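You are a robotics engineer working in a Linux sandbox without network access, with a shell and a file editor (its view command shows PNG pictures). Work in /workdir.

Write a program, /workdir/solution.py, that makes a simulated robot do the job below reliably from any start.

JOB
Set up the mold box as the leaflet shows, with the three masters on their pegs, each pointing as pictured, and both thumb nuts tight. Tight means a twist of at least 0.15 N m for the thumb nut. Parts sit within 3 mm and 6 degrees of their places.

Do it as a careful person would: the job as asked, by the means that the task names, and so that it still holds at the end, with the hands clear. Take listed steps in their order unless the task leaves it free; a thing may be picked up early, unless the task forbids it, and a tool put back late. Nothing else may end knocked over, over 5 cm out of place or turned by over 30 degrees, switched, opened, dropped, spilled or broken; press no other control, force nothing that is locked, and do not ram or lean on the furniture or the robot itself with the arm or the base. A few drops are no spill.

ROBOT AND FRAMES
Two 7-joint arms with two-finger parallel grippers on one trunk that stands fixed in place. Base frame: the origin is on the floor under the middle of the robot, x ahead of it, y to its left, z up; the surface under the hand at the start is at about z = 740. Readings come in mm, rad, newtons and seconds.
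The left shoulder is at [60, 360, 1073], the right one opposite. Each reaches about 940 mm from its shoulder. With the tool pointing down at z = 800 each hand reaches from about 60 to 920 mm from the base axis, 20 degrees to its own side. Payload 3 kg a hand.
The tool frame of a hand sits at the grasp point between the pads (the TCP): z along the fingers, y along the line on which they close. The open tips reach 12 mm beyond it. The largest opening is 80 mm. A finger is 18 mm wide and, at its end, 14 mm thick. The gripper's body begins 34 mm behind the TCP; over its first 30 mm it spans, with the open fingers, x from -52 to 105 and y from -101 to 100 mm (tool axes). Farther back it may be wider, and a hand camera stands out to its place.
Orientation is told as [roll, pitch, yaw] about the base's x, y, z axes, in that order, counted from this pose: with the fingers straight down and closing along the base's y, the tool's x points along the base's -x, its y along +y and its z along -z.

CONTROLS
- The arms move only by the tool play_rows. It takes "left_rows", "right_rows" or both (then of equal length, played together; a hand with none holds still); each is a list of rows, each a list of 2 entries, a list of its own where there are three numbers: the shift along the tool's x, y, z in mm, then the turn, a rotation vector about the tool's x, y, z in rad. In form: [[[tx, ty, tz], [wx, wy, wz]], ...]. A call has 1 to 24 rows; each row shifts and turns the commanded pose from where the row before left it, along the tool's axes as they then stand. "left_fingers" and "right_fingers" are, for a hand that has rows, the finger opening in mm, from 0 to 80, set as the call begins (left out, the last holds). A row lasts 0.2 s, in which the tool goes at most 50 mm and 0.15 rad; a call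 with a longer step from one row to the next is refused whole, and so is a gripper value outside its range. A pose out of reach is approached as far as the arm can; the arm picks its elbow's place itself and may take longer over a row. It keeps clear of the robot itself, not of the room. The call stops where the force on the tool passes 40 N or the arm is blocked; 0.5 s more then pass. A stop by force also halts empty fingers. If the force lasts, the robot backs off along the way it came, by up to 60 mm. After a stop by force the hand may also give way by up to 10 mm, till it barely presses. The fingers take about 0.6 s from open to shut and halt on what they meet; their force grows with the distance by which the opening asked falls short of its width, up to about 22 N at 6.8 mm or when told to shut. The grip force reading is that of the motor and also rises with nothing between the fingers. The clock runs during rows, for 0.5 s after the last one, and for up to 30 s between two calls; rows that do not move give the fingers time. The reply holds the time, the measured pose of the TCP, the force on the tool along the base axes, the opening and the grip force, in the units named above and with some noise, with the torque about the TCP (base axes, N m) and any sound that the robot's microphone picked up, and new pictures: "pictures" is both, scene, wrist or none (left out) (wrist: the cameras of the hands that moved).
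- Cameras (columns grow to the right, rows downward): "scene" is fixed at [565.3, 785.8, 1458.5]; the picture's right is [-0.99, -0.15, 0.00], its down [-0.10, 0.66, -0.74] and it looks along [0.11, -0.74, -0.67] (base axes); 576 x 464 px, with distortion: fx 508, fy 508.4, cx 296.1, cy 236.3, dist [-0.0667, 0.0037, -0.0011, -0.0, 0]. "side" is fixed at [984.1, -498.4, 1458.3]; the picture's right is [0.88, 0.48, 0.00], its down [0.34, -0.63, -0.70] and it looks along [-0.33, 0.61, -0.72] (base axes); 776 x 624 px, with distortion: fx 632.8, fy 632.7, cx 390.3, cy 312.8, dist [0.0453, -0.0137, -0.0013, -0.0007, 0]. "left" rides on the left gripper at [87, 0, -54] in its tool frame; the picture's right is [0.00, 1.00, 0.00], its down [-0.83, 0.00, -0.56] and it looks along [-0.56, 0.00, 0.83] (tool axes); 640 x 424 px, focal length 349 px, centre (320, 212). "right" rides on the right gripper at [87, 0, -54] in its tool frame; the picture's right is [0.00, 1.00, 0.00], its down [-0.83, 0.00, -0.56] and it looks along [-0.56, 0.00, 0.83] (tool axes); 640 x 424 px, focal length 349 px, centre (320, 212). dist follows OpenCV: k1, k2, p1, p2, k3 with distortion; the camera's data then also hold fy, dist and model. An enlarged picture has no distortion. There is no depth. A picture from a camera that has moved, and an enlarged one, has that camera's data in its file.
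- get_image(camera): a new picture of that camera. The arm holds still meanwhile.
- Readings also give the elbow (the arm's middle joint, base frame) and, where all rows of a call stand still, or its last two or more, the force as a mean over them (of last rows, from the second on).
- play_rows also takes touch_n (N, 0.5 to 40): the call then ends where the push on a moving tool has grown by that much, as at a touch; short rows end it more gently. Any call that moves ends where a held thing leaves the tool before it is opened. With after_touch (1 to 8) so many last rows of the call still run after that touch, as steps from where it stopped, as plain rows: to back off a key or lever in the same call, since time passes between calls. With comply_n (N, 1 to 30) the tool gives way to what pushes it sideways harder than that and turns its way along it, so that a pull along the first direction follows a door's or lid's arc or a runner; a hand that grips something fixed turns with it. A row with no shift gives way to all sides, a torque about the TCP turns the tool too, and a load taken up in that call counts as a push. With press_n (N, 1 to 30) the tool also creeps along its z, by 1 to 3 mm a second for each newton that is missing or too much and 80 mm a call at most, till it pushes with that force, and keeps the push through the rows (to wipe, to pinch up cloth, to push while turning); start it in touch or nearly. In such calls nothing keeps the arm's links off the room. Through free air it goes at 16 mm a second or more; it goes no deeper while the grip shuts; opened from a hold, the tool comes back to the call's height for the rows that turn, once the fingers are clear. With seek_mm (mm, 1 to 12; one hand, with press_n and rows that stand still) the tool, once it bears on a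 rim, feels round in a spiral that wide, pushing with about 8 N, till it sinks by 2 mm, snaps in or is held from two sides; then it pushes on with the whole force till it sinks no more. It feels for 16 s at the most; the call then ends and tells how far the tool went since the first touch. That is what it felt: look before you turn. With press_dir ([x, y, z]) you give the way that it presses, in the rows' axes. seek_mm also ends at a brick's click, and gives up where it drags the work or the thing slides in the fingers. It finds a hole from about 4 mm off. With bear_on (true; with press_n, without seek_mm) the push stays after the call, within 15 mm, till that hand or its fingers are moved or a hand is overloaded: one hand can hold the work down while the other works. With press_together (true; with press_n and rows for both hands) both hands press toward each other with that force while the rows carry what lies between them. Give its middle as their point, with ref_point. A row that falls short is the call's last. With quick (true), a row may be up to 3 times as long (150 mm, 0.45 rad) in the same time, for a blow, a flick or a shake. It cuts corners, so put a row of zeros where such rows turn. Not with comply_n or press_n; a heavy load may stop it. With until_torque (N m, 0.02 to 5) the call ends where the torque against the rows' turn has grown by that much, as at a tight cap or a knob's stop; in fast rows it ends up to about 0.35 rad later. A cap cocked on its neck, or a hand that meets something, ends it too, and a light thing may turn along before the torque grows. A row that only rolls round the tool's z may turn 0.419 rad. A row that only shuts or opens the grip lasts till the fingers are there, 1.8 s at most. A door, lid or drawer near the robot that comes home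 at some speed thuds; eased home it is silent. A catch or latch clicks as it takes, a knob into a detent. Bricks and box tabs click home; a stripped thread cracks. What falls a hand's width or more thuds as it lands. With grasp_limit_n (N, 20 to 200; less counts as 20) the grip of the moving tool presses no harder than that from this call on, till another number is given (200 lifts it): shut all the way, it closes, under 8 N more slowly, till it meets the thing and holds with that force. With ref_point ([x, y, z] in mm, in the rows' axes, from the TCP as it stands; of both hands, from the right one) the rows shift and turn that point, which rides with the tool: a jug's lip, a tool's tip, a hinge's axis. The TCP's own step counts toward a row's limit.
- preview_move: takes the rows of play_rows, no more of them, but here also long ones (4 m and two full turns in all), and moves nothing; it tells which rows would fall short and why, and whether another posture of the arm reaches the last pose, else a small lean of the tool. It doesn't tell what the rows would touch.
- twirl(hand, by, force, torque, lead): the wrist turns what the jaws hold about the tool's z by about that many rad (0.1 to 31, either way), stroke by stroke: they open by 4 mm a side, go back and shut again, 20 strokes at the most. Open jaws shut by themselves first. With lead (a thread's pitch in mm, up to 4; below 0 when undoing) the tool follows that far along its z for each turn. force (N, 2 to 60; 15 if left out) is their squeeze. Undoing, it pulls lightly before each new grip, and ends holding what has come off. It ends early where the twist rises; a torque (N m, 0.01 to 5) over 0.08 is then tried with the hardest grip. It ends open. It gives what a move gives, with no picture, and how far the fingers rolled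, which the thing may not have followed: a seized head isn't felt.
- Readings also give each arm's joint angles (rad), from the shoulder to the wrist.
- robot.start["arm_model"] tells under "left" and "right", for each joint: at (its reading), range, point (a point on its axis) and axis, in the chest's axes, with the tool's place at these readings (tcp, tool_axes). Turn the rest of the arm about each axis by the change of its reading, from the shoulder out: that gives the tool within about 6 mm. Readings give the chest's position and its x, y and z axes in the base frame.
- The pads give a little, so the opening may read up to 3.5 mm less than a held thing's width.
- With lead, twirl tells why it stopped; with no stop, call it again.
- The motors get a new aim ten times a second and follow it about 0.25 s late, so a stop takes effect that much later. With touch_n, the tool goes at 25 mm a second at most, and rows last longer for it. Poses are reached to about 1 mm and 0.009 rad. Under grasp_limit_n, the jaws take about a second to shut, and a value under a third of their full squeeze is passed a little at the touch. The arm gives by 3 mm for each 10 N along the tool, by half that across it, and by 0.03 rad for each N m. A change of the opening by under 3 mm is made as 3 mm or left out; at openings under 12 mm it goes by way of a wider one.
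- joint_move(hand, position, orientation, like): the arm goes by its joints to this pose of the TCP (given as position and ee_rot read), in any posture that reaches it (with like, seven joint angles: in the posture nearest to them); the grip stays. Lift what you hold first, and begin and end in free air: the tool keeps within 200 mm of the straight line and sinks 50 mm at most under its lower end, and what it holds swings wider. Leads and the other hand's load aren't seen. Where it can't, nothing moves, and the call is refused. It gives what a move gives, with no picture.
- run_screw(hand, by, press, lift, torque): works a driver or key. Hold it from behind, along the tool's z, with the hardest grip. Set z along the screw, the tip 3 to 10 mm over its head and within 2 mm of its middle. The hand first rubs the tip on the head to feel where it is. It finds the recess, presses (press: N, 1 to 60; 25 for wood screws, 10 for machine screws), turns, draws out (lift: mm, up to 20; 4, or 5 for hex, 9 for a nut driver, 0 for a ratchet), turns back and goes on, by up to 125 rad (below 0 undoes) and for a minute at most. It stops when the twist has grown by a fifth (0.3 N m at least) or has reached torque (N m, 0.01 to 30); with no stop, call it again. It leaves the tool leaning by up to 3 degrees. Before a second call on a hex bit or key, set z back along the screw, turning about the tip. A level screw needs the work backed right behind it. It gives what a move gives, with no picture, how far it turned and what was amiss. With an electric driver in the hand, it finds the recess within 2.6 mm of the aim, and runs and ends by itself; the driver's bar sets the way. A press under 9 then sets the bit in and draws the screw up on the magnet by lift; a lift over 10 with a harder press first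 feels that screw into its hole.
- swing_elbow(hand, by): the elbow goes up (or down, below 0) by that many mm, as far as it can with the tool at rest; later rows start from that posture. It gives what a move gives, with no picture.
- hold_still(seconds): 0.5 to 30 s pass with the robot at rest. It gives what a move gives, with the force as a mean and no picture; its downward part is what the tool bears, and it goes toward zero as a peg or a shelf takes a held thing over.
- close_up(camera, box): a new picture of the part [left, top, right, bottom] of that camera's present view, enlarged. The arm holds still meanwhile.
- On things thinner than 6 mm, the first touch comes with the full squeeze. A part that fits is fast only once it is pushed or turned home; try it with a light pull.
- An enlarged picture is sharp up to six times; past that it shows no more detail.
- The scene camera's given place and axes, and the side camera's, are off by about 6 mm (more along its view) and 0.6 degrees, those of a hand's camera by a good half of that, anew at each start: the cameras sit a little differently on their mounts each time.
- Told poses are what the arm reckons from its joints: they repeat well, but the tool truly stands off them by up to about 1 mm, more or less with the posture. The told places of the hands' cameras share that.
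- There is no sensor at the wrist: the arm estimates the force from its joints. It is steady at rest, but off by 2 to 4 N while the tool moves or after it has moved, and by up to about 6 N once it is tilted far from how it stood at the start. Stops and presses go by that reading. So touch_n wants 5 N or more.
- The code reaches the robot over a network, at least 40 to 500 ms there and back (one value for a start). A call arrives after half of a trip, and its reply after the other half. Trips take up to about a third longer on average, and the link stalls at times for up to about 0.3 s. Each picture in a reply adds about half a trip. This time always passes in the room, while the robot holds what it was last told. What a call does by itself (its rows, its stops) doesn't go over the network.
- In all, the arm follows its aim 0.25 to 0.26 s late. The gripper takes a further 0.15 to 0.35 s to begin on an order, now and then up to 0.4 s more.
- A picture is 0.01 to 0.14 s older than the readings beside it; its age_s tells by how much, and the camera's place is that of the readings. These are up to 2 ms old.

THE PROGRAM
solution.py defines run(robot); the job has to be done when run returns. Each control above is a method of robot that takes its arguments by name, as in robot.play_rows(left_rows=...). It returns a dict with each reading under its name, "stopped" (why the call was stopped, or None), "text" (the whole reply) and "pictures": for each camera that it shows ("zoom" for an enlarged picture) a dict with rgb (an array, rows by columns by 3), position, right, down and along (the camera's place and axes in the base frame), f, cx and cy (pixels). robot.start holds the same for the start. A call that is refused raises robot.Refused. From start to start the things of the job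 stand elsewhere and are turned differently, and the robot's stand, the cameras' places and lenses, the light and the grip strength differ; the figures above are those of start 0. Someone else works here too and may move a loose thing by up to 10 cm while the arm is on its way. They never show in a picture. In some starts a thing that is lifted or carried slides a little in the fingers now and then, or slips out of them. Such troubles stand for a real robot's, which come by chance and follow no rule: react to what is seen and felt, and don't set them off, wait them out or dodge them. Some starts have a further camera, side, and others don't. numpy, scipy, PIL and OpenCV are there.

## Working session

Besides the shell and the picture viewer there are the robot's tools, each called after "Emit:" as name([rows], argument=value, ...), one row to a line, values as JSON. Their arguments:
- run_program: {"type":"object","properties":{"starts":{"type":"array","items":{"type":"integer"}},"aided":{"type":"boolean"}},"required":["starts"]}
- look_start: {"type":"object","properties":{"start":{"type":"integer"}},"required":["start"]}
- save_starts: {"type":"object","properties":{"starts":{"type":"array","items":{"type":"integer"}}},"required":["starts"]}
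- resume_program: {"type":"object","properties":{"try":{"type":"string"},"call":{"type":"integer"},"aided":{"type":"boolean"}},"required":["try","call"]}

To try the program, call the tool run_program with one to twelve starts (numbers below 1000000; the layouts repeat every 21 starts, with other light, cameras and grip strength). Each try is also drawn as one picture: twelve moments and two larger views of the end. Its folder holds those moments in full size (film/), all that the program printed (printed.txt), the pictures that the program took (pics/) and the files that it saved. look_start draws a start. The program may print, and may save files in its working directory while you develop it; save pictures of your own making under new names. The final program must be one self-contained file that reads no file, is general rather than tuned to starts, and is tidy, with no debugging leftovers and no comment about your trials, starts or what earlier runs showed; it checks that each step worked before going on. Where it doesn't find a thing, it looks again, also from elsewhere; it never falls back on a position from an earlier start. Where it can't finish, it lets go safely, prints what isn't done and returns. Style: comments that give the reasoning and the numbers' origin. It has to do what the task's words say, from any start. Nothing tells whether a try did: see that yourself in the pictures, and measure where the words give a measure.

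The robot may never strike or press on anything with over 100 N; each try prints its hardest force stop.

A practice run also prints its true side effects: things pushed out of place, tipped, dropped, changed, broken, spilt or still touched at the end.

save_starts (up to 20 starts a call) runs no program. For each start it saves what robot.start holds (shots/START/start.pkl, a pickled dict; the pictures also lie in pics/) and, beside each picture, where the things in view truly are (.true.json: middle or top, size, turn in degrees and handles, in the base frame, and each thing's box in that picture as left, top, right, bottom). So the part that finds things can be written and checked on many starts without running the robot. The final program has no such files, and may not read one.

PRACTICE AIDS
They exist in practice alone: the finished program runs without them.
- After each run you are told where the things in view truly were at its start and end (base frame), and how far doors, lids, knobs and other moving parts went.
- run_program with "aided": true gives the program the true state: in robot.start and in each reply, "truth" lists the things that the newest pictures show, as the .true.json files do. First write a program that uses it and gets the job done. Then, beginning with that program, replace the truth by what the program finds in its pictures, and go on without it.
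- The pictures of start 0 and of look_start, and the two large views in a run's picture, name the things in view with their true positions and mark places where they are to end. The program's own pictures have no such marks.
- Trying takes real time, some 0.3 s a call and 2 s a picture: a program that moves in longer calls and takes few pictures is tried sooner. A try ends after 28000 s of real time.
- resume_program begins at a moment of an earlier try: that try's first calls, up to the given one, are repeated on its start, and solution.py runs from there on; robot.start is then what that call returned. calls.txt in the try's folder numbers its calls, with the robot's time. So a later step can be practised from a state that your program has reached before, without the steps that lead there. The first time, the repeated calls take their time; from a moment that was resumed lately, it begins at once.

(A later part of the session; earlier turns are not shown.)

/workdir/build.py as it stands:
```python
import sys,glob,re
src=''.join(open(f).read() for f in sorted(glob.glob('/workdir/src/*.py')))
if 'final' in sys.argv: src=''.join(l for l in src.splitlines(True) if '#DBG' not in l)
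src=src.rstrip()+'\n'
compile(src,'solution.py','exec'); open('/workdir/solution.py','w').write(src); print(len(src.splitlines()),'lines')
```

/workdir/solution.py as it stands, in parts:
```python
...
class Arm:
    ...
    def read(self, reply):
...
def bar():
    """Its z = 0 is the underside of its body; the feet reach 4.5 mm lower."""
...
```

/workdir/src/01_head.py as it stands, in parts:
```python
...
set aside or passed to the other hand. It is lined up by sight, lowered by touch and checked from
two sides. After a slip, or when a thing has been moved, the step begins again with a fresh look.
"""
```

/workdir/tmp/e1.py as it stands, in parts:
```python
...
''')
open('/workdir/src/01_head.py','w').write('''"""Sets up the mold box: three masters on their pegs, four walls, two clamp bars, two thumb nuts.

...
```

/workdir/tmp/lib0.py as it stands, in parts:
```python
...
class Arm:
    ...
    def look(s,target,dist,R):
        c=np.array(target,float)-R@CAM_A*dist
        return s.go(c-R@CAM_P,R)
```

```bash
cd /workdir && python - <<'EOF'
p='src/01_head.py'
s=open(p).read()
a="""two sides. After a slip, or when a thing has been moved, the step begins again with a fresh look.
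"""
b="""two sides. After a slip, or when a thing has been moved, the step begins again with a fresh look;
a part that has come to lie where no hand can grip it is first raked nearer with a clamp bar.
"""
assert a in s
open(p,'w').write(s.replace(a,b))
EOF
python build.py final && python tmp/lint.py; grep -n "DBG" solution.py | head; cp solution.py tmp/final_037.py; rm -rf tmp/src_037; cp -r src tmp/src_037; sed -n 1,420p solution.py
```

```text
2584 lines
unused local from_above total 882
"""Sets up the mold box: three masters on their pegs, four walls, two clamp bars, two thumb nuts.

All seeing is done with the hand cameras, which are first calibrated on the base and on their own
fingers. Each thing is found by its colour and then placed by fitting its edges in several views.
The masters' pegs and directions are read from the leaflet's drawing. For each part a grip is
chosen that the arm can reach both where the part lies and at its seat; failing that, the part is
set aside or passed to the other hand. It is lined up by sight, lowered by touch and checked from
two sides. After a slip, or when a thing has been moved, the step begins again with a fresh look;
a part that has come to lie where no hand can grip it is first raked nearer with a clamp bar.
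"""

import collections
import copy
import math

import cv2
import numpy as np
from scipy.linalg import block_diag
from scipy.optimize import least_squares
from scipy.spatial.transform import Rotation

# ---------------------------------------------------------------------------
# Rigid motions. Poses are 4x4 matrices; lengths are mm, angles rad.
# ---------------------------------------------------------------------------

DEG = math.pi / 180
TABLE_Z = 740.0
DOWN = np.diag([-1.0, 1.0, -1.0])  # the tool's axes at roll = pitch = yaw = 0


def turn(vector):
    return cv2.Rodrigues(np.asarray(vector, float))[0]


def turn_of(matrix):
    return Rotation.from_matrix(matrix).as_rotvec()


def about_z(angle):
    c, s = math.cos(angle), math.sin(angle)
    return np.array([[c, -s, 0], [s, c, 0], [0, 0, 1.0]])


def pose(position=(0, 0, 0), axes=None):
    out = np.eye(4)
    out[:3, 3] = position
    if axes is not None:
        out[:3, :3] = axes
    return out


def inverse(p):
    return pose(-p[:3, :3].T @ p[:3, 3], p[:3, :3].T)


def apply(p, points):
    return np.asarray(points, float) @ p[:3, :3].T + p[:3, 3]


def shifted(p, by):
    """The pose, or each of an array of them, moved along the base's axes."""
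    return pose(by) @ p


def raised(p, by):
    return shifted(p, (0, 0, by))


def unit(v):
    v = np.asarray(v, float)
    return v / np.maximum(np.linalg.norm(v, axis=-1, keepdims=True), 1e-12)


def wrap(angle, period=2 * math.pi):
    return (angle + period / 2) % period - period / 2


def heading(p):
    return math.atan2(p[1, 0], p[0, 0])


def tilt(p):
    """Angle between the pose's z and straight up."""
    return math.acos(np.clip(p[2, 2], -1, 1))


def swing(a, b):
    """The smallest rotation that takes the direction a to b."""
    axis = np.cross(a, b)
    if np.linalg.norm(axis) < 1e-9 and np.dot(a, b) < 0:
        return turn(math.pi * unit(np.cross(a, (0.6, 0.8, 0.01))))
    return turn(unit(axis) * math.atan2(np.linalg.norm(axis), np.dot(a, b)))


def apart(a, b):
    """Distance and angle between two poses."""
    return (np.linalg.norm(a[:3, 3] - b[:3, 3]),
            np.linalg.norm(turn_of(a[:3, :3].T @ b[:3, :3])))


def tool_axes(yaw, lean=0.0):
    """Fingers down; a positive lean about the closing line lifts the camera."""
    return about_z(yaw) @ DOWN @ turn((0, lean, 0))


# ---------------------------------------------------------------------------
# The arms
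# ---------------------------------------------------------------------------

# Link lengths, from the joint points in robot.start["arm_model"].
UPPER_ARM, FOREARM, WRIST_OFFSET, WRIST_TO_TCP = 326.6, 392.8, 88.0, 207.0
FOREARM_KINK = math.atan2(82.5, 384.0)  # joint 5's axis against the elbow-wrist line
FULL_STRETCH = UPPER_ARM + FOREARM
# Where a hand camera is meant to sit on its tool (the brief's figures).
CAMERA_NOMINAL = pose((87, 0, -54), np.array(
    [[0, 1, 0], [-0.8269, 0, -0.5623], [-0.5623, 0, 0.8269]]).T)


class Trouble(Exception):
    """A step didn't work; the caller looks again and retries, or gives up."""


class View:
    """A picture with its pinhole camera, and the hand's state if it rides on one."""

    def __init__(self, picture, arm):
        self.rgb = np.asarray(picture["rgb"], np.float32)
        self.f, self.centre = picture["f"], np.array([picture["cx"], picture["cy"]])
        self.tool = told_camera(picture) @ inverse(arm.told_mount)
        self.camera = self.tool @ arm.mount
        self.opening, self.hand, self.table = arm.opening, arm.name, arm.table
        self.size = np.array(self.rgb.shape[1::-1])
        self.cache = {}

    def project(self, points):
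        """Pixels (whole numbers are pixel centres) and depths of base-frame points."""
        local = apply(inverse(self.camera), points)
        depth = local[..., 2]
        pixels = self.f * local[..., :2] / np.maximum(depth, 1.0)[..., None]
        return pixels + self.centre - 0.5, depth

    def rays(self, pixels):
        xy = (np.asarray(pixels, float) + 0.5 - self.centre) / self.f
        return unit(np.concatenate([xy, np.ones_like(xy[..., :1])], -1) @ self.camera[:3, :3].T)

    def shows(self, pixels, margin=0):
        return np.all((pixels >= margin) & (pixels <= self.size - 1 - margin), -1)


def told_camera(picture):
    axes = np.array([picture["right"], picture["down"], picture["along"]], float).T
    u, _, vt = np.linalg.svd(axes)
    return pose(picture["position"], u @ vt)


class Arm:
    """Moves one hand to absolute poses and takes its camera's pictures."""

    def __init__(self, robot, name):
        self.robot, self.name = robot, name
        start = robot.start
        model = start["arm_model"][name]
        self.shoulder = np.array(start["chest position"]) + model["point"][0]
        # The left arm counts its last joint with the tool's yaw, the right against it.
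        self.twist_sign = math.copysign(1, model["axis"][6][2])
        self.twist_range = sorted(self.twist_sign * q for q in model["range"][6])
        self.side = 1 if name == "left" else -1
        self.read(start)
        self.aim = self.at.copy()
        # The start's posture, with the elbow and the wrist's bend brought into one upright plane.
        self.rest = (self.joints * (0, 1, 0, 1, 0, 1, 0)).tolist()
        self.shunned = []  # poses that it has failed to get to
        picture = start["pictures"][name]
        self.lens = picture["f"], np.array(np.shape(picture["rgb"])[1::-1])
        self.told_mount = inverse(self.at) @ told_camera(picture)
        self.mount = self.told_mount.copy()
        self.table = None  # the table's colour as this hand's camera has it
        self.load = None  # the part in the fingers, its pose in the tool's frame

    def read(self, reply):
        axes = Rotation.from_euler("xyz", reply[self.name + "_ee_rot"]).as_matrix() @ DOWN
        self.at = pose(reply[self.name + "_position"], axes)
        self.opening = reply[self.name + "_gripper_width"]
        self.torque = np.array(reply[self.name + "_wrist_torque"], float)
        self.joints = np.array(reply[self.name + "_joint angles"], float)
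        self.twist = self.twist_sign * self.joints[6]
        self.reply = reply

    def posture(self, tools):
        """For tool poses: mm of stretch to spare, the last joint's twist, the wrist's bend and its place.

        The elbow is taken to stand in the upright plane through shoulder and wrist, which
        is how the arm carries it over this table. The bend is below 0 where the hand points
        above the forearm's line: joint 6 allows only 0.58 rad of that before the wrist turns over.
        """
        tools = np.asarray(tools)
        x, z = tools[..., :3, 0], tools[..., :3, 2]
        behind = tools[..., :3, 3] - WRIST_TO_TCP * z - self.shoulder
        fore = unit(behind * (1, 1, 0))
        for _ in range(6):
            across = unit(np.cross((0, 0, 1), fore))
            below = np.cross(across, fore)
            down, aside = np.sum(z * below, -1), np.abs(np.sum(z * across, -1))
            # With hand and forearm nearly in line, the wrist's offset keeps to the upper side.
            out = fore - np.maximum(0, 0.35 - down - aside)[..., None] * below
            out = unit(out - z * np.sum(out * z, -1, keepdims=True))
            wrist = behind - WRIST_OFFSET * out
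            span = np.linalg.norm(wrist, axis=-1)
            elbow = np.arccos(np.clip((span ** 2 + FOREARM ** 2 - UPPER_ARM ** 2)
                                      / (2 * span * FOREARM), -1, 1))
            slope = (np.arcsin(wrist[..., 2] / span) - elbow - FOREARM_KINK)[..., None]
            fore = unit(wrist * (1, 1, 0)) * np.cos(slope) + np.sin(slope) * (0, 0, 1)
        twist = np.arctan2(np.sum(np.cross(out, x) * z, -1), -np.sum(out * x, -1))
        middle = np.mean(self.twist_range)
        return FULL_STRETCH - span, middle + wrap(twist - middle), down + 0.4 * aside, self.shoulder + wrist

    @property
    def drift(self):
        """How far (rad) the elbow has swung out of that plane, or the wrist beyond a quarter turn.

        The arm has a joint to spare, which wanders with every straight move."""
        return max(abs(self.joints[2]), abs(self.joints[4]) - 1.1)

    def path(self, start, goal, step):
        """Poses on the straight way, turning the way round that the last joint allows."""
        leans = [turn_of(swing((0, 0, -1), p[:3, 2])) for p in (start, goal)]
        yaws = [heading(turn(-lean) @ p[:3, :3] @ DOWN) for lean, p in zip(leans, (start, goal))]
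        bearings = [math.atan2(*(p[:2, 3] - self.shoulder[:2])[::-1]) for p in (start, goal)]
        twists = self.posture([start, goal])[1]
        rough = twists[1] - twists[0] + bearings[1] - bearings[0]
        spin = rough + wrap(yaws[1] - yaws[0] - rough)
        shift = goal[:3, 3] - start[:3, 3]
        # A row may turn 0.15 rad at most.
        count = max(1, math.ceil(np.linalg.norm(shift) / step),
                    math.ceil(math.hypot(spin, np.linalg.norm(leans[1] - leans[0])) / 0.125))
        return [pose(start[:3, 3] + k * shift,
                     turn(leans[0] + k * (leans[1] - leans[0])) @ tool_axes(yaws[0] + k * spin))
                for k in np.arange(1, count + 1) / count]

    def play(self, poses, fingers=None, **options):
        """Runs through the poses; returns why the arm stopped early, or None."""
        if fingers is not None:
            options[self.name + "_fingers"] = float(np.clip(fingers, 0, 80))
        for first in range(0, len(poses), 24):
            rows, last = [], self.aim
            for p in poses[first:first + 24]:
                change = inverse(last) @ p
                rows.append(np.round([change[:3, 3], turn_of(change[:3, :3])], 6).tolist())
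                last = p
            self.command(self.robot.play_rows, **{self.name + "_rows": rows}, **options)
            self.aim = last
            distance, angle = apart(self.at, self.aim)
            # Rows count from the commanded pose. It is kept while the arm follows it within its
            # 1 mm and 0.009 rad, or gives way to a push; else the robot has put it where the tool is.
            distance -= options.get("touch_n", 0) / 2
            if self.reply["stopped"] or distance > 3.5 or angle > 0.035 or "press_n" in options:
                self.aim = self.at.copy()
            if self.reply["stopped"]:
                return self.reply["stopped"]
            if (distance > 8 or angle > 0.07) and "press_n" not in options:
                self.shunned.append(poses[-1])
                return "it fell short"
        return None

    def command(self, control, **arguments):
        try:
            self.read(control(**arguments))
        except self.robot.Refused as refusal:
            raise Trouble(f"a move was refused: {refusal}") from refusal

    def raise_elbow(self):
        """Swings an elbow that has drifted back up; the hand stays where it is."""
        if abs(self.joints[2]) > 0.6:
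            self.command(self.robot.swing_elbow, hand=self.name, by=300)
            self.aim = self.at.copy()

    def unwind(self, position):
        """Goes by the joints to hang upright at this position, in the posture of rest, and returns
        whether it got there. A shoulder that has turned over needs a way by a place farther out."""
        for stops in ([0], [140, 0], [240, 0]):
            try:
                for ahead in stops:
                    self.command(self.robot.joint_move, hand=self.name, orientation=[0, 0, 0], like=self.rest,
                                 position=[position[0] + ahead, *position[1:]])
                    self.aim = self.at.copy()
                return True
            except Trouble:
                continue
        return False

    def move(self, *goals, step=45.0, fingers=None, **options):
        poses, last = [], self.aim
        for goal in goals:
            poses += self.path(last, goal, step)
            last = goal
        return self.play(poses, fingers, **options)

    def creep(self, goal, step=10.0, **options):
        """A short move that allows for the lag of half a millimetre that friction leaves."""
        return self.move(goal @ inverse(self.at) @ self.aim, step=step, **options)

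    def roll(self, angle, step, **options):
        """Turns the tool about its own z; pointing down, a positive angle is clockwise."""
        count = max(1, math.ceil(abs(angle) / step))
        return self.play([self.aim @ pose(axes=about_z(angle * (k + 1) / count)) for k in range(count)], **options)

    def press(self, force, rows=3, **options):
        """Pushes straight down with this force, however the tool leans."""
        return self.play([self.aim] * rows, press_n=force, press_dir=(-self.aim[2, :3]).tolist(), **options)

    def set_fingers(self, opening):
        # The gripper may take 0.75 s to begin and 0.6 s to travel; the call adds 0.5 s.
        self.play([self.aim] * 4, opening)

    def picture(self):
        reply = self.robot.get_image(camera=self.name)
        return View(reply["pictures"][self.name], self)

    def close_up(self, point, radius):
        """An enlarged picture of what lies within the radius of the point."""
        x, y, depth = apply(inverse(self.at @ self.mount), point)
        f, size = self.lens
        # It gains detail up to six times.
        half = size * np.clip(f * radius / depth / size[1], 1 / 12, 1 / 2)
        middle = np.clip(f * np.array([x, y]) / depth + size / 2, half, size - half)
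        reply = self.robot.close_up(camera=self.name, box=[int(v) for v in (*(middle - half), *(middle + half))])
        return View(reply["pictures"]["zoom"], self)


# ---------------------------------------------------------------------------
# Shapes: unions of prisms, with points along their edges to match to pictures
# ---------------------------------------------------------------------------


def rectangle(x0, x1, y0, y1):
    return np.array([[x0, y0], [x1, y0], [x1, y1], [x0, y1]], float)


def arc(radius, centre=(0, 0), start=0, end=360, count=32):
    angles = np.linspace(start, end, count, endpoint=end - start < 360) * DEG
    return radius * np.c_[np.cos(angles), np.sin(angles)] + centre


def along_outline(outline, gap):
    """Points about `gap` apart along a closed outline, and its direction there."""
    sides = np.roll(outline, -1, 0) - outline
    ends = np.cumsum(np.linalg.norm(sides, axis=1))
    count = max(4, round(ends[-1] / gap))
    run = (np.arange(count) + 0.5) * ends[-1] / count
    k = np.searchsorted(ends, run)
    ways = unit(sides)[k]
    return outline[k] + sides[k] - ways * (ends[k] - run)[:, None], ways


def at_height(points, z):
    return np.c_[points, np.full(len(points), float(z))]


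class Prism:
    """A counter-clockwise outline drawn out from z0 to z1 in a frame of its own."""

    def __init__(self, outline, z0, z1, frame=None):
        self.outline, self.z0, self.z1 = np.asarray(outline, float), z0, z1
        self.frame = np.eye(4) if frame is None else frame
        self.corners = apply(self.frame, np.r_[at_height(self.outline, z0),
                                               at_height(self.outline, z1)])

    def blocks(self, points, eye):
        """Which points are inside the prism or hidden by it from the eye."""
        back = inverse(self.frame)
        a, b = apply(back, points), apply(back, eye)
        rise = b[2] - a[:, 2]
        rise[np.abs(rise) < 1e-6] = 1e-6
        t = np.clip([(self.z0 - a[:, 2]) / rise, (self.z1 - a[:, 2]) / rise], 0, 1)
        p, q = (a[:, :2] + k[:, None] * (b[:2] - a[:, :2]) for k in (t.min(0), t.max(0)))
        near = ((t[0] != t[1]) & np.all(np.maximum(p, q) > self.outline.min(0), 1)
                & np.all(np.minimum(p, q) < self.outline.max(0), 1))
        # Count the sides that the ray crosses, within the prism's height and beyond it.
        way = (q - p)[near][:, None] + (1e-7, 2e-7)
        to_side = self.outline - p[near][:, None]
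        sides = np.roll(self.outline, -1, 0) - self.outline
        slant = way[..., 0] * sides[:, 1] - way[..., 1] * sides[:, 0] + 1e-18
        on_ray = (to_side[..., 0] * sides[:, 1] - to_side[..., 1] * sides[:, 0]) / slant
        on_side = (to_side[..., 0] * way[..., 1] - to_side[..., 1] * way[..., 0]) / slant
        crossed = (on_side >= 0) & (on_side < 1) & (on_ray > 0)
        near[near] = np.any(crossed & (on_ray < 1), 1) | (crossed.sum(1) % 2 == 1)
        return near

    def edges(self, gap):
        """Rows of: point, direction, the two faces' normals, and 1 if the edge is sharp."""
        points, ways = along_outline(self.outline, gap)
        ways = at_height(ways, 0)
        outward, one = np.cross(ways, (0, 0, 1)), np.ones(len(points))
        rows = [np.c_[at_height(points, z), ways, outward, np.outer(one, (0, 0, up)), one]
                for z, up in ((self.z0, -1), (self.z1, 1))]
        after = at_height(unit(np.roll(self.outline, -1, 0) - self.outline), 0)
        before = np.roll(after, 1, 0)
        convex = np.cross(before, after)[:, 2] > 0
        count = max(1, round((self.z1 - self.z0) / gap))
        for z in self.z0 + (np.arange(count) + 0.5) * (self.z1 - self.z0) / count:
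            rows.append(np.c_[at_height(self.outline, z), np.tile((0, 0, 1), (len(after), 1)),
                              np.cross(before, (0, 0, 1)), np.cross(after, (0, 0, 1)),
                              np.sum(before * after, 1) < 0.8][convex])
        rows = np.concatenate(rows)
        rows[:, :3] = apply(self.frame, rows[:, :3])
        for k in (3, 6, 9):
            rows[:, k:k + 3] = rows[:, k:k + 3] @ self.frame[:3, :3].T
        return rows


def marking(outline, z, gap, up=1):
    """Edge rows for an outline on a face: a groove's rim, a hole, print."""
    points, ways = along_outline(np.asarray(outline, float), gap)
    normal = np.tile((0, 0, up), (len(points), 1))
    return np.c_[at_height(points, z), at_height(ways, 0), normal, normal, np.ones(len(points))]


class Shape:
    def __init__(self, prisms, gap, colour=None, markings=(), edged=None):
        self.prisms, self.colour = prisms, colour
```

Emit:
run_program(starts=[212,213,214,215,216,217,218,219,220,221,222,223])

```text
start 212: the program ran to its end; ended at 986 s after 516 calls; force stops 0; side effects: none; picture: runs/037_start212/film.png
truly, at the start (base frame, mm): mold base middle [742.0, 201.0, 779.0], turned 104.0 degrees; heart master middle [889.0, -55.0, 748.0], turned -6.0 degrees; star master middle [563.0, 251.0, 748.0], turned 146.0 degrees; drop master middle [590.0, 94.0, 748.0], turned 50.0 degrees; short wall middle [674.0, 440.0, 769.0], turned -90.0 degrees; long wall middle [728.0, 440.0, 769.0], turned -90.0 degrees; clamp bar middle [714.0, -144.0, 747.0], turned -14.0 degrees; short wall middle [782.0, 440.0, 769.0], turned -90.0 degrees; long wall middle [836.0, 440.0, 769.0], turned -90.0 degrees; clamp bar middle [900.0, 195.0, 747.0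], turned 90.0 degrees; thumb nut middle [528.0, -14.0, 747.0], turned -54.0 degrees; thumb nut middle [724.0, -28.0, 755.0], turned -163.0 degrees
truly, at the end (base frame, mm): mold base middle [739.0, 203.0, 779.0], turned 102.0 degrees; heart master middle [746.0, 170.0, 764.0], turned 103.0 degrees; star master middle [737.0, 202.0, 764.0], turned 103.0 degrees; drop master middle [729.0, 235.0, 764.0], turned 102.0 degrees; short wall middle [751.0, 148.0, 772.0], turned -167.0 degrees; long wall middle [774.0, 211.0, 772.0], turned -78.0 degrees; clamp bar middle [722.0, 276.0, 799.0], turned 13.0 degrees; short wall middle [727.0, 258.0, 772.0], turned 13.0 degrees; long wall middle [704.0, 195.0, 772.0], turned -78.0 degrees; clamp bar middle [755.0, 130.0, 799.0], turned 12.0 degrees; thumb nut middle [755.0, 129.0, 813.0], turned -40.0 degrees; thumb nut middle [723.0, 276.0, 813.0], turned -95.0 degrees
The mold box is set up and both thumb nuts are tight.

start 213: the program ran to its end; ended at 932 s after 497 calls; force stops 0; side effects: none; picture: runs/037_start213/film.png
truly, at the start (base frame, mm): mold base middle [643.0, 49.0, 779.0], turned 6.0 degrees; heart master middle [546.0, -238.0, 748.0], turned -67.0 degrees; star master middle [640.0, -300.0, 748.0], turned 20.0 degrees; drop master middle [700.0, -83.0, 754.0], turned -149.0 degrees; short wall middle [624.0, 290.0, 769.0], turned -90.0 degrees; long wall middle [678.0, 290.0, 769.0], turned -90.0 degrees; clamp bar middle [664.0, -147.0, 758.0], turned 169.0 degrees; short wall middle [732.0, 290.0, 769.0], turned -90.0 degrees; long wall middle [786.0, 290.0, 769.0], turned -90.0 degrees; clamp bar middle [815.0, -274.0, 750.0], turned -164.0 degrees; thumb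 nut middle [509.0, -178.0, 747.0], turned -28.0 degrees; thumb nut middle [856.0, -218.0, 747.0], turned 158.0 degrees
truly, at the end (base frame, mm): mold base middle [642.0, 47.0, 779.0], turned 5.0 degrees; heart master middle [608.0, 44.0, 764.0], turned 5.0 degrees; star master middle [642.0, 48.0, 764.0], turned 5.0 degrees; drop master middle [676.0, 53.0, 764.0], turned 5.0 degrees; short wall middle [698.0, 52.0, 772.0], turned -85.0 degrees; long wall middle [645.0, 11.0, 772.0], turned 5.0 degrees; clamp bar middle [717.0, 53.0, 799.0], turned -85.0 degrees; short wall middle [587.0, 42.0, 772.0], turned -85.0 degrees; long wall middle [640.0, 83.0, 772.0], turned -175.0 degrees; clamp bar middle [568.0, 40.0, 799.0], turned -85.0 degrees; thumb nut middle [717.0, 54.0, 813.0], turned 28.0 degrees; thumb nut middle [567.0, 40.0, 813.0], turned 154.0 degrees
The mold box is set up and both thumb nuts are tight.

start 214: the program ran to its end; ended at 1038 s after 600 calls; force stops 0; side effects: none; picture: runs/037_start214/film.png
truly, at the start (base frame, mm): mold base middle [772.0, 129.0, 779.0], turned -5.0 degrees; heart master middle [723.0, -62.0, 756.0], turned 0.0 degrees; star master middle [771.0, 18.0, 748.0], turned -114.0 degrees; drop master middle [747.0, -274.0, 748.0], turned 87.0 degrees; short wall middle [674.0, 340.0, 769.0], turned -90.0 degrees; long wall middle [728.0, 340.0, 769.0], turned -90.0 degrees; clamp bar middle [736.0, -141.0, 755.0], turned -122.0 degrees; short wall middle [782.0, 340.0, 769.0], turned -90.0 degrees; long wall middle [836.0, 340.0, 769.0], turned -90.0 degrees; clamp bar middle [596.0, -173.0, 747.0], turned 42.0 degrees; thumb nut middle [577.0, 19.0, 747.0], turned -67.0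 degrees; thumb nut middle [646.0, -24.0, 747.0], turned -46.0 degrees
truly, at the end (base frame, mm): mold base middle [734.0, 138.0, 779.0], turned -7.0 degrees; heart master middle [701.0, 143.0, 764.0], turned -7.0 degrees; star master middle [735.0, 139.0, 764.0], turned -7.0 degrees; drop master middle [768.0, 136.0, 764.0], turned -7.0 degrees; short wall middle [790.0, 130.0, 772.0], turned -98.0 degrees; long wall middle [739.0, 173.0, 772.0], turned -8.0 degrees; clamp bar middle [660.0, 147.0, 799.0], turned -98.0 degrees; short wall middle [679.0, 145.0, 772.0], turned -98.0 degrees; long wall middle [730.0, 102.0, 772.0], turned -7.0 degrees; clamp bar middle [809.0, 128.0, 799.0], turned 83.0 degrees; thumb nut middle [809.0, 128.0, 813.0], turned -111.0 degrees; thumb nut middle [660.0, 147.0, 813.0], turned 6.0 degrees
Trying again: the heart is not where it was
Trying again: the long wall slipped out of the fingers
The mold box is set up and both thumb nuts are tight.

start 215: the program ran to its end; ended at 1171 s after 581 calls; force stops 0; side effects: none; picture: runs/037_start215/film.png
truly, at the start (base frame, mm): mold base middle [831.0, 151.0, 779.0], turned -76.0 degrees; heart master middle [652.0, 131.0, 748.0], turned -68.0 degrees; star master middle [588.0, 141.0, 748.0], turned 83.0 degrees; drop master middle [863.0, -156.0, 756.0], turned -64.0 degrees; short wall middle [724.0, 390.0, 769.0], turned -90.0 degrees; long wall middle [778.0, 390.0, 769.0], turned -90.0 degrees; clamp bar middle [802.0, -206.0, 751.0], turned -77.0 degrees; short wall middle [832.0, 390.0, 769.0], turned -90.0 degrees; long wall middle [886.0, 390.0, 769.0], turned -90.0 degrees; clamp bar middle [722.0, -228.0, 747.0], turned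 -65.0 degrees; thumb nut middle [685.0, 206.0, 747.0], turned -139.0 degrees; thumb nut middle [620.0, -52.0, 747.0], turned 94.0 degrees
truly, at the end (base frame, mm): mold base middle [761.0, 148.0, 779.0], turned -107.0 degrees; heart master middle [771.0, 180.0, 764.0], turned -107.0 degrees; star master middle [762.0, 148.0, 764.0], turned -107.0 degrees; drop master middle [753.0, 115.0, 764.0], turned -108.0 degrees; short wall middle [777.0, 202.0, 772.0], turned -17.0 degrees; long wall middle [795.0, 138.0, 772.0], turned -107.0 degrees; clamp bar middle [739.0, 77.0, 799.0], turned -17.0 degrees; short wall middle [744.0, 95.0, 772.0], turned -17.0 degrees; long wall middle [726.0, 159.0, 772.0], turned -107.0 degrees; clamp bar middle [783.0, 220.0, 799.0], turned -17.0 degrees; thumb nut middle [783.0, 220.0, 813.0], turned -157.0 degrees; thumb nut middle [738.0, 77.0, 813.0], turned 5.0 degrees
Trying again: the short wall slipped out of the fingers
Trying again: the long wall slipped out of the fingers
The mold box is set up and both thumb nuts are tight.

start 216: the program ran to its end; ended at 959 s after 568 calls; force stops 0; side effects: none; picture: runs/037_start216/film.png
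truly, at the start (base frame, mm): mold base middle [638.0, 187.0, 779.0], turned 173.0 degrees; heart master middle [823.0, -184.0, 748.0], turned 32.0 degrees; star master middle [814.0, 172.0, 748.0], turned -38.0 degrees; drop master middle [627.0, -246.0, 748.0], turned -139.0 degrees; short wall middle [624.0, 390.0, 769.0], turned -90.0 degrees; long wall middle [678.0, 390.0, 769.0], turned -90.0 degrees; clamp bar middle [774.0, -35.0, 758.0], turned 144.0 degrees; short wall middle [732.0, 390.0, 769.0], turned -90.0 degrees; long wall middle [786.0, 390.0, 769.0], turned -90.0 degrees; clamp bar middle [546.0, 26.0, 747.0], turned 143.0 degrees; thumb nut middle [673.0, -89.0, 755.0], turned -65.0 degrees; thumb nut middle [591.0, -154.0, 748.0], turned -18.0 degrees
truly, at the end (base frame, mm): mold base middle [637.0, 186.0, 779.0], turned 173.0 degrees; heart master middle [671.0, 181.0, 764.0], turned 173.0 degrees; star master middle [636.0, 185.0, 764.0], turned 173.0 degrees; drop master middle [602.0, 188.0, 764.0], turned 173.0 degrees; short wall middle [692.0, 180.0, 772.0], turned -97.0 degrees; long wall middle [641.0, 222.0, 772.0], turned -7.0 degrees; clamp bar middle [563.0, 195.0, 799.0], turned 82.0 degrees; short wall middle [581.0, 194.0, 772.0], turned -97.0 degrees; long wall middle [632.0, 151.0, 772.0], turned -7.0 degrees; clamp bar middle [711.0, 176.0, 799.0], turned 83.0 degrees; thumb nut middle [711.0, 177.0, 813.0], turned -47.0 degrees; thumb nut middle [562.0, 196.0, 813.0], turned 105.0 degrees
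The mold box is set up and both thumb nuts are tight.

start 217: the program ran to its end; ended at 827 s after 490 calls; force stops 0; side effects: none; picture: runs/037_start217/film.png
truly, at the start (base frame, mm): mold base middle [752.0, 105.0, 779.0], turned 83.0 degrees; heart master middle [715.0, -44.0, 756.0], turned -58.0 degrees; star master middle [527.0, 47.0, 748.0], turned 21.0 degrees; drop master middle [640.0, -132.0, 752.0], turned 147.0 degrees; short wall middle [674.0, 340.0, 769.0], turned -90.0 degrees; long wall middle [728.0, 340.0, 769.0], turned -90.0 degrees; clamp bar middle [593.0, -222.0, 747.0], turned 104.0 degrees; short wall middle [782.0, 340.0, 769.0], turned -90.0 degrees; long wall middle [836.0, 340.0, 769.0], turned -90.0 degrees; clamp bar middle [688.0, -274.0, 747.0], turned -118.0 degrees; thumb nut middle [636.0, -4.0, 747.0], turned -4.0 degrees; thumb nut middle [697.0, -137.0, 755.0], turned 41.0 degrees
truly, at the end (base frame, mm): mold base middle [752.0, 105.0, 779.0], turned 82.0 degrees; heart master middle [747.0, 72.0, 764.0], turned 82.0 degrees; star master middle [751.0, 106.0, 764.0], turned 82.0 degrees; drop master middle [754.0, 140.0, 764.0], turned 82.0 degrees; short wall middle [760.0, 161.0, 772.0], turned -8.0 degrees; long wall middle [788.0, 101.0, 772.0], turned -98.0 degrees; clamp bar middle [763.0, 179.0, 799.0], turned 172.0 degrees; short wall middle [744.0, 50.0, 772.0], turned -8.0 degrees; long wall middle [717.0, 110.0, 772.0], turned -98.0 degrees; clamp bar middle [742.0, 31.0, 799.0], turned 172.0 degrees; thumb nut middle [763.0, 180.0, 813.0], turned -3.0 degrees; thumb nut middle [742.0, 31.0, 813.0], turned -166.0 degrees
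The mold box is set up and both thumb nuts are tight.

start 218: the program ran to its end; ended at 1043 s after 555 calls; force stops 0; side effects: none; picture: runs/037_start218/film.png
truly, at the start (base frame, mm): mold base middle [633.0, 127.0, 779.0], turned -38.0 degrees; heart master middle [884.0, -133.0, 748.0], turned -169.0 degrees; star master middle [626.0, -82.0, 756.0], turned 123.0 degrees; drop master middle [474.0, 54.0, 748.0], turned 115.0 degrees; short wall middle [624.0, 390.0, 769.0], turned -90.0 degrees; long wall middle [678.0, 390.0, 769.0], turned -90.0 degrees; clamp bar middle [564.0, -199.0, 747.0], turned -121.0 degrees; short wall middle [732.0, 390.0, 769.0], turned -90.0 degrees; long wall middle [786.0, 390.0, 769.0], turned -90.0 degrees; clamp bar middle [670.0, -175.0, 751.0], turned -118.0 degrees; thumb nut middle [680.0, -86.0, 755.0], turned -87.0 degrees; thumb nut middle [833.0, 51.0, 747.0], turned -114.0 degrees
truly, at the end (base frame, mm): mold base middle [625.0, 127.0, 779.0], turned -38.0 degrees; heart master middle [599.0, 149.0, 764.0], turned -39.0 degrees; star master middle [626.0, 128.0, 764.0], turned -38.0 degrees; drop master middle [654.0, 109.0, 764.0], turned -38.0 degrees; short wall middle [669.0, 93.0, 772.0], turned -128.0 degrees; long wall middle [647.0, 155.0, 772.0], turned -38.0 degrees; clamp bar middle [684.0, 81.0, 799.0], turned -127.0 degrees; short wall middle [581.0, 162.0, 772.0], turned 52.0 degrees; long wall middle [603.0, 99.0, 772.0], turned -38.0 degrees; clamp bar middle [566.0, 173.0, 799.0], turned -128.0 degrees; thumb nut middle [684.0, 81.0, 813.0], turned -73.0 degrees; thumb nut middle [566.0, 173.0, 813.0], turned -169.0 degrees
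Trying again: the heart is not where it was
The mold box is set up and both thumb nuts are tight.

start 219: the program ran to its end; ended at 933 s after 517 calls; force stops 0; side effects: none; picture: runs/037_start219/film.png
truly, at the start (base frame, mm): mold base middle [735.0, 210.0, 779.0], turned 101.0 degrees; heart master middle [799.0, 52.0, 756.0], turned 22.0 degrees; star master middle [565.0, 208.0, 748.0], turned -23.0 degrees; drop master middle [561.0, 126.0, 748.0], turned -153.0 degrees; short wall middle [674.0, 440.0, 769.0], turned -90.0 degrees; long wall middle [728.0, 440.0, 769.0], turned -90.0 degrees; clamp bar middle [730.0, -181.0, 747.0], turned 0.0 degrees; short wall middle [782.0, 440.0, 769.0], turned -90.0 degrees; long wall middle [836.0, 440.0, 769.0], turned -90.0 degrees; clamp bar middle [870.0, -111.0, 751.0], turned 134.0 degrees; thumb nut middle [716.0, 17.0, 755.0], turned -101.0 degrees; thumb nut middle [743.0, -138.0, 747.0], turned 28.0 degrees
truly, at the end (base frame, mm): mold base middle [729.0, 211.0, 779.0], turned 102.0 degrees; heart master middle [736.0, 177.0, 764.0], turned 102.0 degrees; star master middle [728.0, 211.0, 764.0], turned 102.0 degrees; drop master middle [720.0, 244.0, 764.0], turned 102.0 degrees; short wall middle [740.0, 156.0, 772.0], turned -168.0 degrees; long wall middle [765.0, 218.0, 772.0], turned -78.0 degrees; clamp bar middle [744.0, 138.0, 799.0], turned 12.0 degrees; short wall middle [718.0, 266.0, 772.0], turned 12.0 degrees; long wall middle [694.0, 203.0, 772.0], turned -78.0 degrees; clamp bar middle [715.0, 285.0, 799.0], turned 12.0 degrees; thumb nut middle [744.0, 137.0, 813.0], turned -78.0 degrees; thumb nut middle [714.0, 284.0, 813.0], turned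 63.0 degrees
The mold box is set up and both thumb nuts are tight.

start 220: the program ran to its end; ended at 866 s after 507 calls; force stops 0; side effects: none; picture: runs/037_start220/film.png
truly, at the start (base frame, mm): mold base middle [562.0, 50.0, 779.0], turned -63.0 degrees; heart master middle [836.0, -1.0, 748.0], turned -43.0 degrees; star master middle [726.0, -316.0, 748.0], turned 69.0 degrees; drop master middle [717.0, -251.0, 756.0], turned 84.0 degrees; short wall middle [624.0, 290.0, 769.0], turned -90.0 degrees; long wall middle [678.0, 290.0, 769.0], turned -90.0 degrees; clamp bar middle [570.0, -230.0, 747.0], turned -104.0 degrees; short wall middle [732.0, 290.0, 769.0], turned -90.0 degrees; long wall middle [786.0, 290.0, 769.0], turned -90.0 degrees; clamp bar middle [751.0, -127.0, 756.0], turned 81.0 degrees; thumb nut middle [686.0, -187.0, 755.0], turned -159.0 degrees; thumb nut middle [801.0, 98.0, 747.0], turned 133.0 degrees
truly, at the end (base frame, mm): mold base middle [560.0, 49.0, 779.0], turned -62.0 degrees; heart master middle [544.0, 79.0, 764.0], turned -63.0 degrees; star master middle [561.0, 50.0, 764.0], turned -62.0 degrees; drop master middle [578.0, 21.0, 764.0], turned -61.0 degrees; short wall middle [534.0, 99.0, 772.0], turned 28.0 degrees; long wall middle [591.0, 66.0, 772.0], turned -62.0 degrees; clamp bar middle [524.0, 115.0, 799.0], turned -153.0 degrees; short wall middle [586.0, 0.0, 772.0], turned -152.0 degrees; long wall middle [528.0, 33.0, 772.0], turned -62.0 degrees; clamp bar middle [594.0, -18.0, 799.0], turned 28.0 degrees; thumb nut middle [594.0, -17.0, 813.0], turned -33.0 degrees; thumb nut middle [525.0, 116.0, 813.0], turned -80.0 degrees
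Trying again: the short wall slipped out of the fingers
The mold box is set up and both thumb nuts are tight.

start 221: the program ran to its end; ended at 968 s after 625 calls; force stops 0; side effects: none; picture: runs/037_start221/film.png
truly, at the start (base frame, mm): mold base middle [601.0, 190.0, 779.0], turned 60.0 degrees; heart master middle [851.0, -146.0, 748.0], turned -78.0 degrees; star master middle [730.0, -38.0, 756.0], turned -163.0 degrees; drop master middle [544.0, -8.0, 748.0], turned -41.0 degrees; short wall middle [624.0, 440.0, 769.0], turned -90.0 degrees; long wall middle [678.0, 440.0, 769.0], turned -90.0 degrees; clamp bar middle [831.0, 187.0, 747.0], turned 90.0 degrees; short wall middle [732.0, 440.0, 769.0], turned -90.0 degrees; long wall middle [786.0, 440.0, 769.0], turned -90.0 degrees; clamp bar middle [753.0, -146.0, 751.0], turned 54.0 degrees; thumb nut middle [812.0, 89.0, 747.0], turned 70.0 degrees; thumb nut middle [644.0, -52.0, 755.0], turned 176.0 degrees
truly, at the end (base frame, mm): mold base middle [600.0, 190.0, 779.0], turned 59.0 degrees; heart master middle [582.0, 161.0, 764.0], turned 59.0 degrees; star master middle [599.0, 191.0, 764.0], turned 59.0 degrees; drop master middle [615.0, 221.0, 764.0], turned 59.0 degrees; short wall middle [629.0, 238.0, 772.0], turned -31.0 degrees; long wall middle [631.0, 172.0, 772.0], turned -121.0 degrees; clamp bar middle [638.0, 254.0, 799.0], turned 150.0 degrees; short wall middle [572.0, 142.0, 772.0], turned -31.0 degrees; long wall middle [569.0, 208.0, 772.0], turned -121.0 degrees; clamp bar middle [561.0, 125.0, 799.0], turned 150.0 degrees; thumb nut middle [562.0, 125.0, 813.0], turned 100.0 degrees; thumb nut middle [638.0, 254.0, 813.0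], turned -87.0 degrees
Trying again: the long wall slipped out of the fingers
The mold box is set up and both thumb nuts are tight.

start 222: the program ran to its end; ended at 1048 s after 596 calls; force stops 0; side effects: none; picture: runs/037_start222/film.png
truly, at the start (base frame, mm): mold base middle [741.0, 210.0, 779.0], turned -85.0 degrees; heart master middle [776.0, -130.0, 752.0], turned 67.0 degrees; star master middle [555.0, 107.0, 748.0], turned -56.0 degrees; drop master middle [582.0, 170.0, 748.0], turned 53.0 degrees; short wall middle [624.0, 440.0, 769.0], turned -90.0 degrees; long wall middle [678.0, 440.0, 769.0], turned -90.0 degrees; clamp bar middle [547.0, -131.0, 747.0], turned 154.0 degrees; short wall middle [732.0, 440.0, 769.0], turned -90.0 degrees; long wall middle [786.0, 440.0, 769.0], turned -90.0 degrees; clamp bar middle [531.0, 27.0, 747.0], turned 133.0 degrees; thumb nut middle [812.0, 64.0, 750.0], turned -159.0 degrees; thumb nut middle [870.0, -105.0, 747.0], turned 34.0 degrees; leaflet middle [947.0, 148.0, 873.0], turned -85.0 degrees
truly, at the end (base frame, mm): mold base middle [740.0, 210.0, 779.0], turned -85.0 degrees; heart master middle [738.0, 244.0, 764.0], turned -85.0 degrees; star master middle [741.0, 211.0, 764.0], turned -85.0 degrees; drop master middle [746.0, 177.0, 764.0], turned -85.0 degrees; short wall middle [745.0, 155.0, 772.0], turned -175.0 degrees; long wall middle [776.0, 214.0, 772.0], turned -85.0 degrees; clamp bar middle [733.0, 284.0, 799.0], turned -175.0 degrees; short wall middle [735.0, 266.0, 772.0], turned 5.0 degrees; long wall middle [704.0, 208.0, 772.0], turned -85.0 degrees; clamp bar middle [746.0, 136.0, 799.0], turned 5.0 degrees; thumb nut middle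 [733.0, 285.0, 813.0], turned -79.0 degrees; thumb nut middle [747.0, 136.0, 813.0], turned -166.0 degrees
Trying again: the heart is not where it was
The mold box is set up and both thumb nuts are tight.

start 223: the program ran to its end; ended at 933 s after 563 calls; force stops 0; side effects: none; picture: runs/037_start223/film.png
truly, at the start (base frame, mm): mold base middle [785.0, 21.0, 779.0], turned 173.0 degrees; heart master middle [623.0, -259.0, 748.0], turned -161.0 degrees; star master middle [567.0, -208.0, 748.0], turned 110.0 degrees; drop master middle [692.0, -136.0, 756.0], turned -100.0 degrees; short wall middle [674.0, 290.0, 769.0], turned -90.0 degrees; long wall middle [728.0, 290.0, 769.0], turned -90.0 degrees; clamp bar middle [586.0, -104.0, 747.0], turned -142.0 degrees; short wall middle [782.0, 290.0, 769.0], turned -90.0 degrees; long wall middle [836.0, 290.0, 769.0], turned -90.0 degrees; clamp bar middle [892.0, -240.0, 747.0], turned 89.0 degrees; thumb nut middle [715.0, -202.0, 755.0], turned -27.0 degrees; thumb nut middle [600.0, 112.0, 747.0], turned 110.0 degrees
truly, at the end (base frame, mm): mold base middle [695.0, 36.0, 779.0], turned 176.0 degrees; heart master middle [729.0, 33.0, 764.0], turned 176.0 degrees; star master middle [694.0, 35.0, 764.0], turned 176.0 degrees; drop master middle [660.0, 36.0, 764.0], turned 176.0 degrees; short wall middle [751.0, 32.0, 772.0], turned -94.0 degrees; long wall middle [697.0, 72.0, 772.0], turned 176.0 degrees; clamp bar middle [769.0, 31.0, 799.0], turned -95.0 degrees; short wall middle [639.0, 41.0, 772.0], turned -94.0 degrees; long wall middle [692.0, 1.0, 772.0], turned -4.0 degrees; clamp bar middle [620.0, 42.0, 799.0], turned 85.0 degrees; thumb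 nut middle [620.0, 42.0, 813.0], turned 160.0 degrees; thumb nut middle [770.0, 31.0, 813.0], turned -21.0 degrees
The mold box is set up and both thumb nuts are tight.
```

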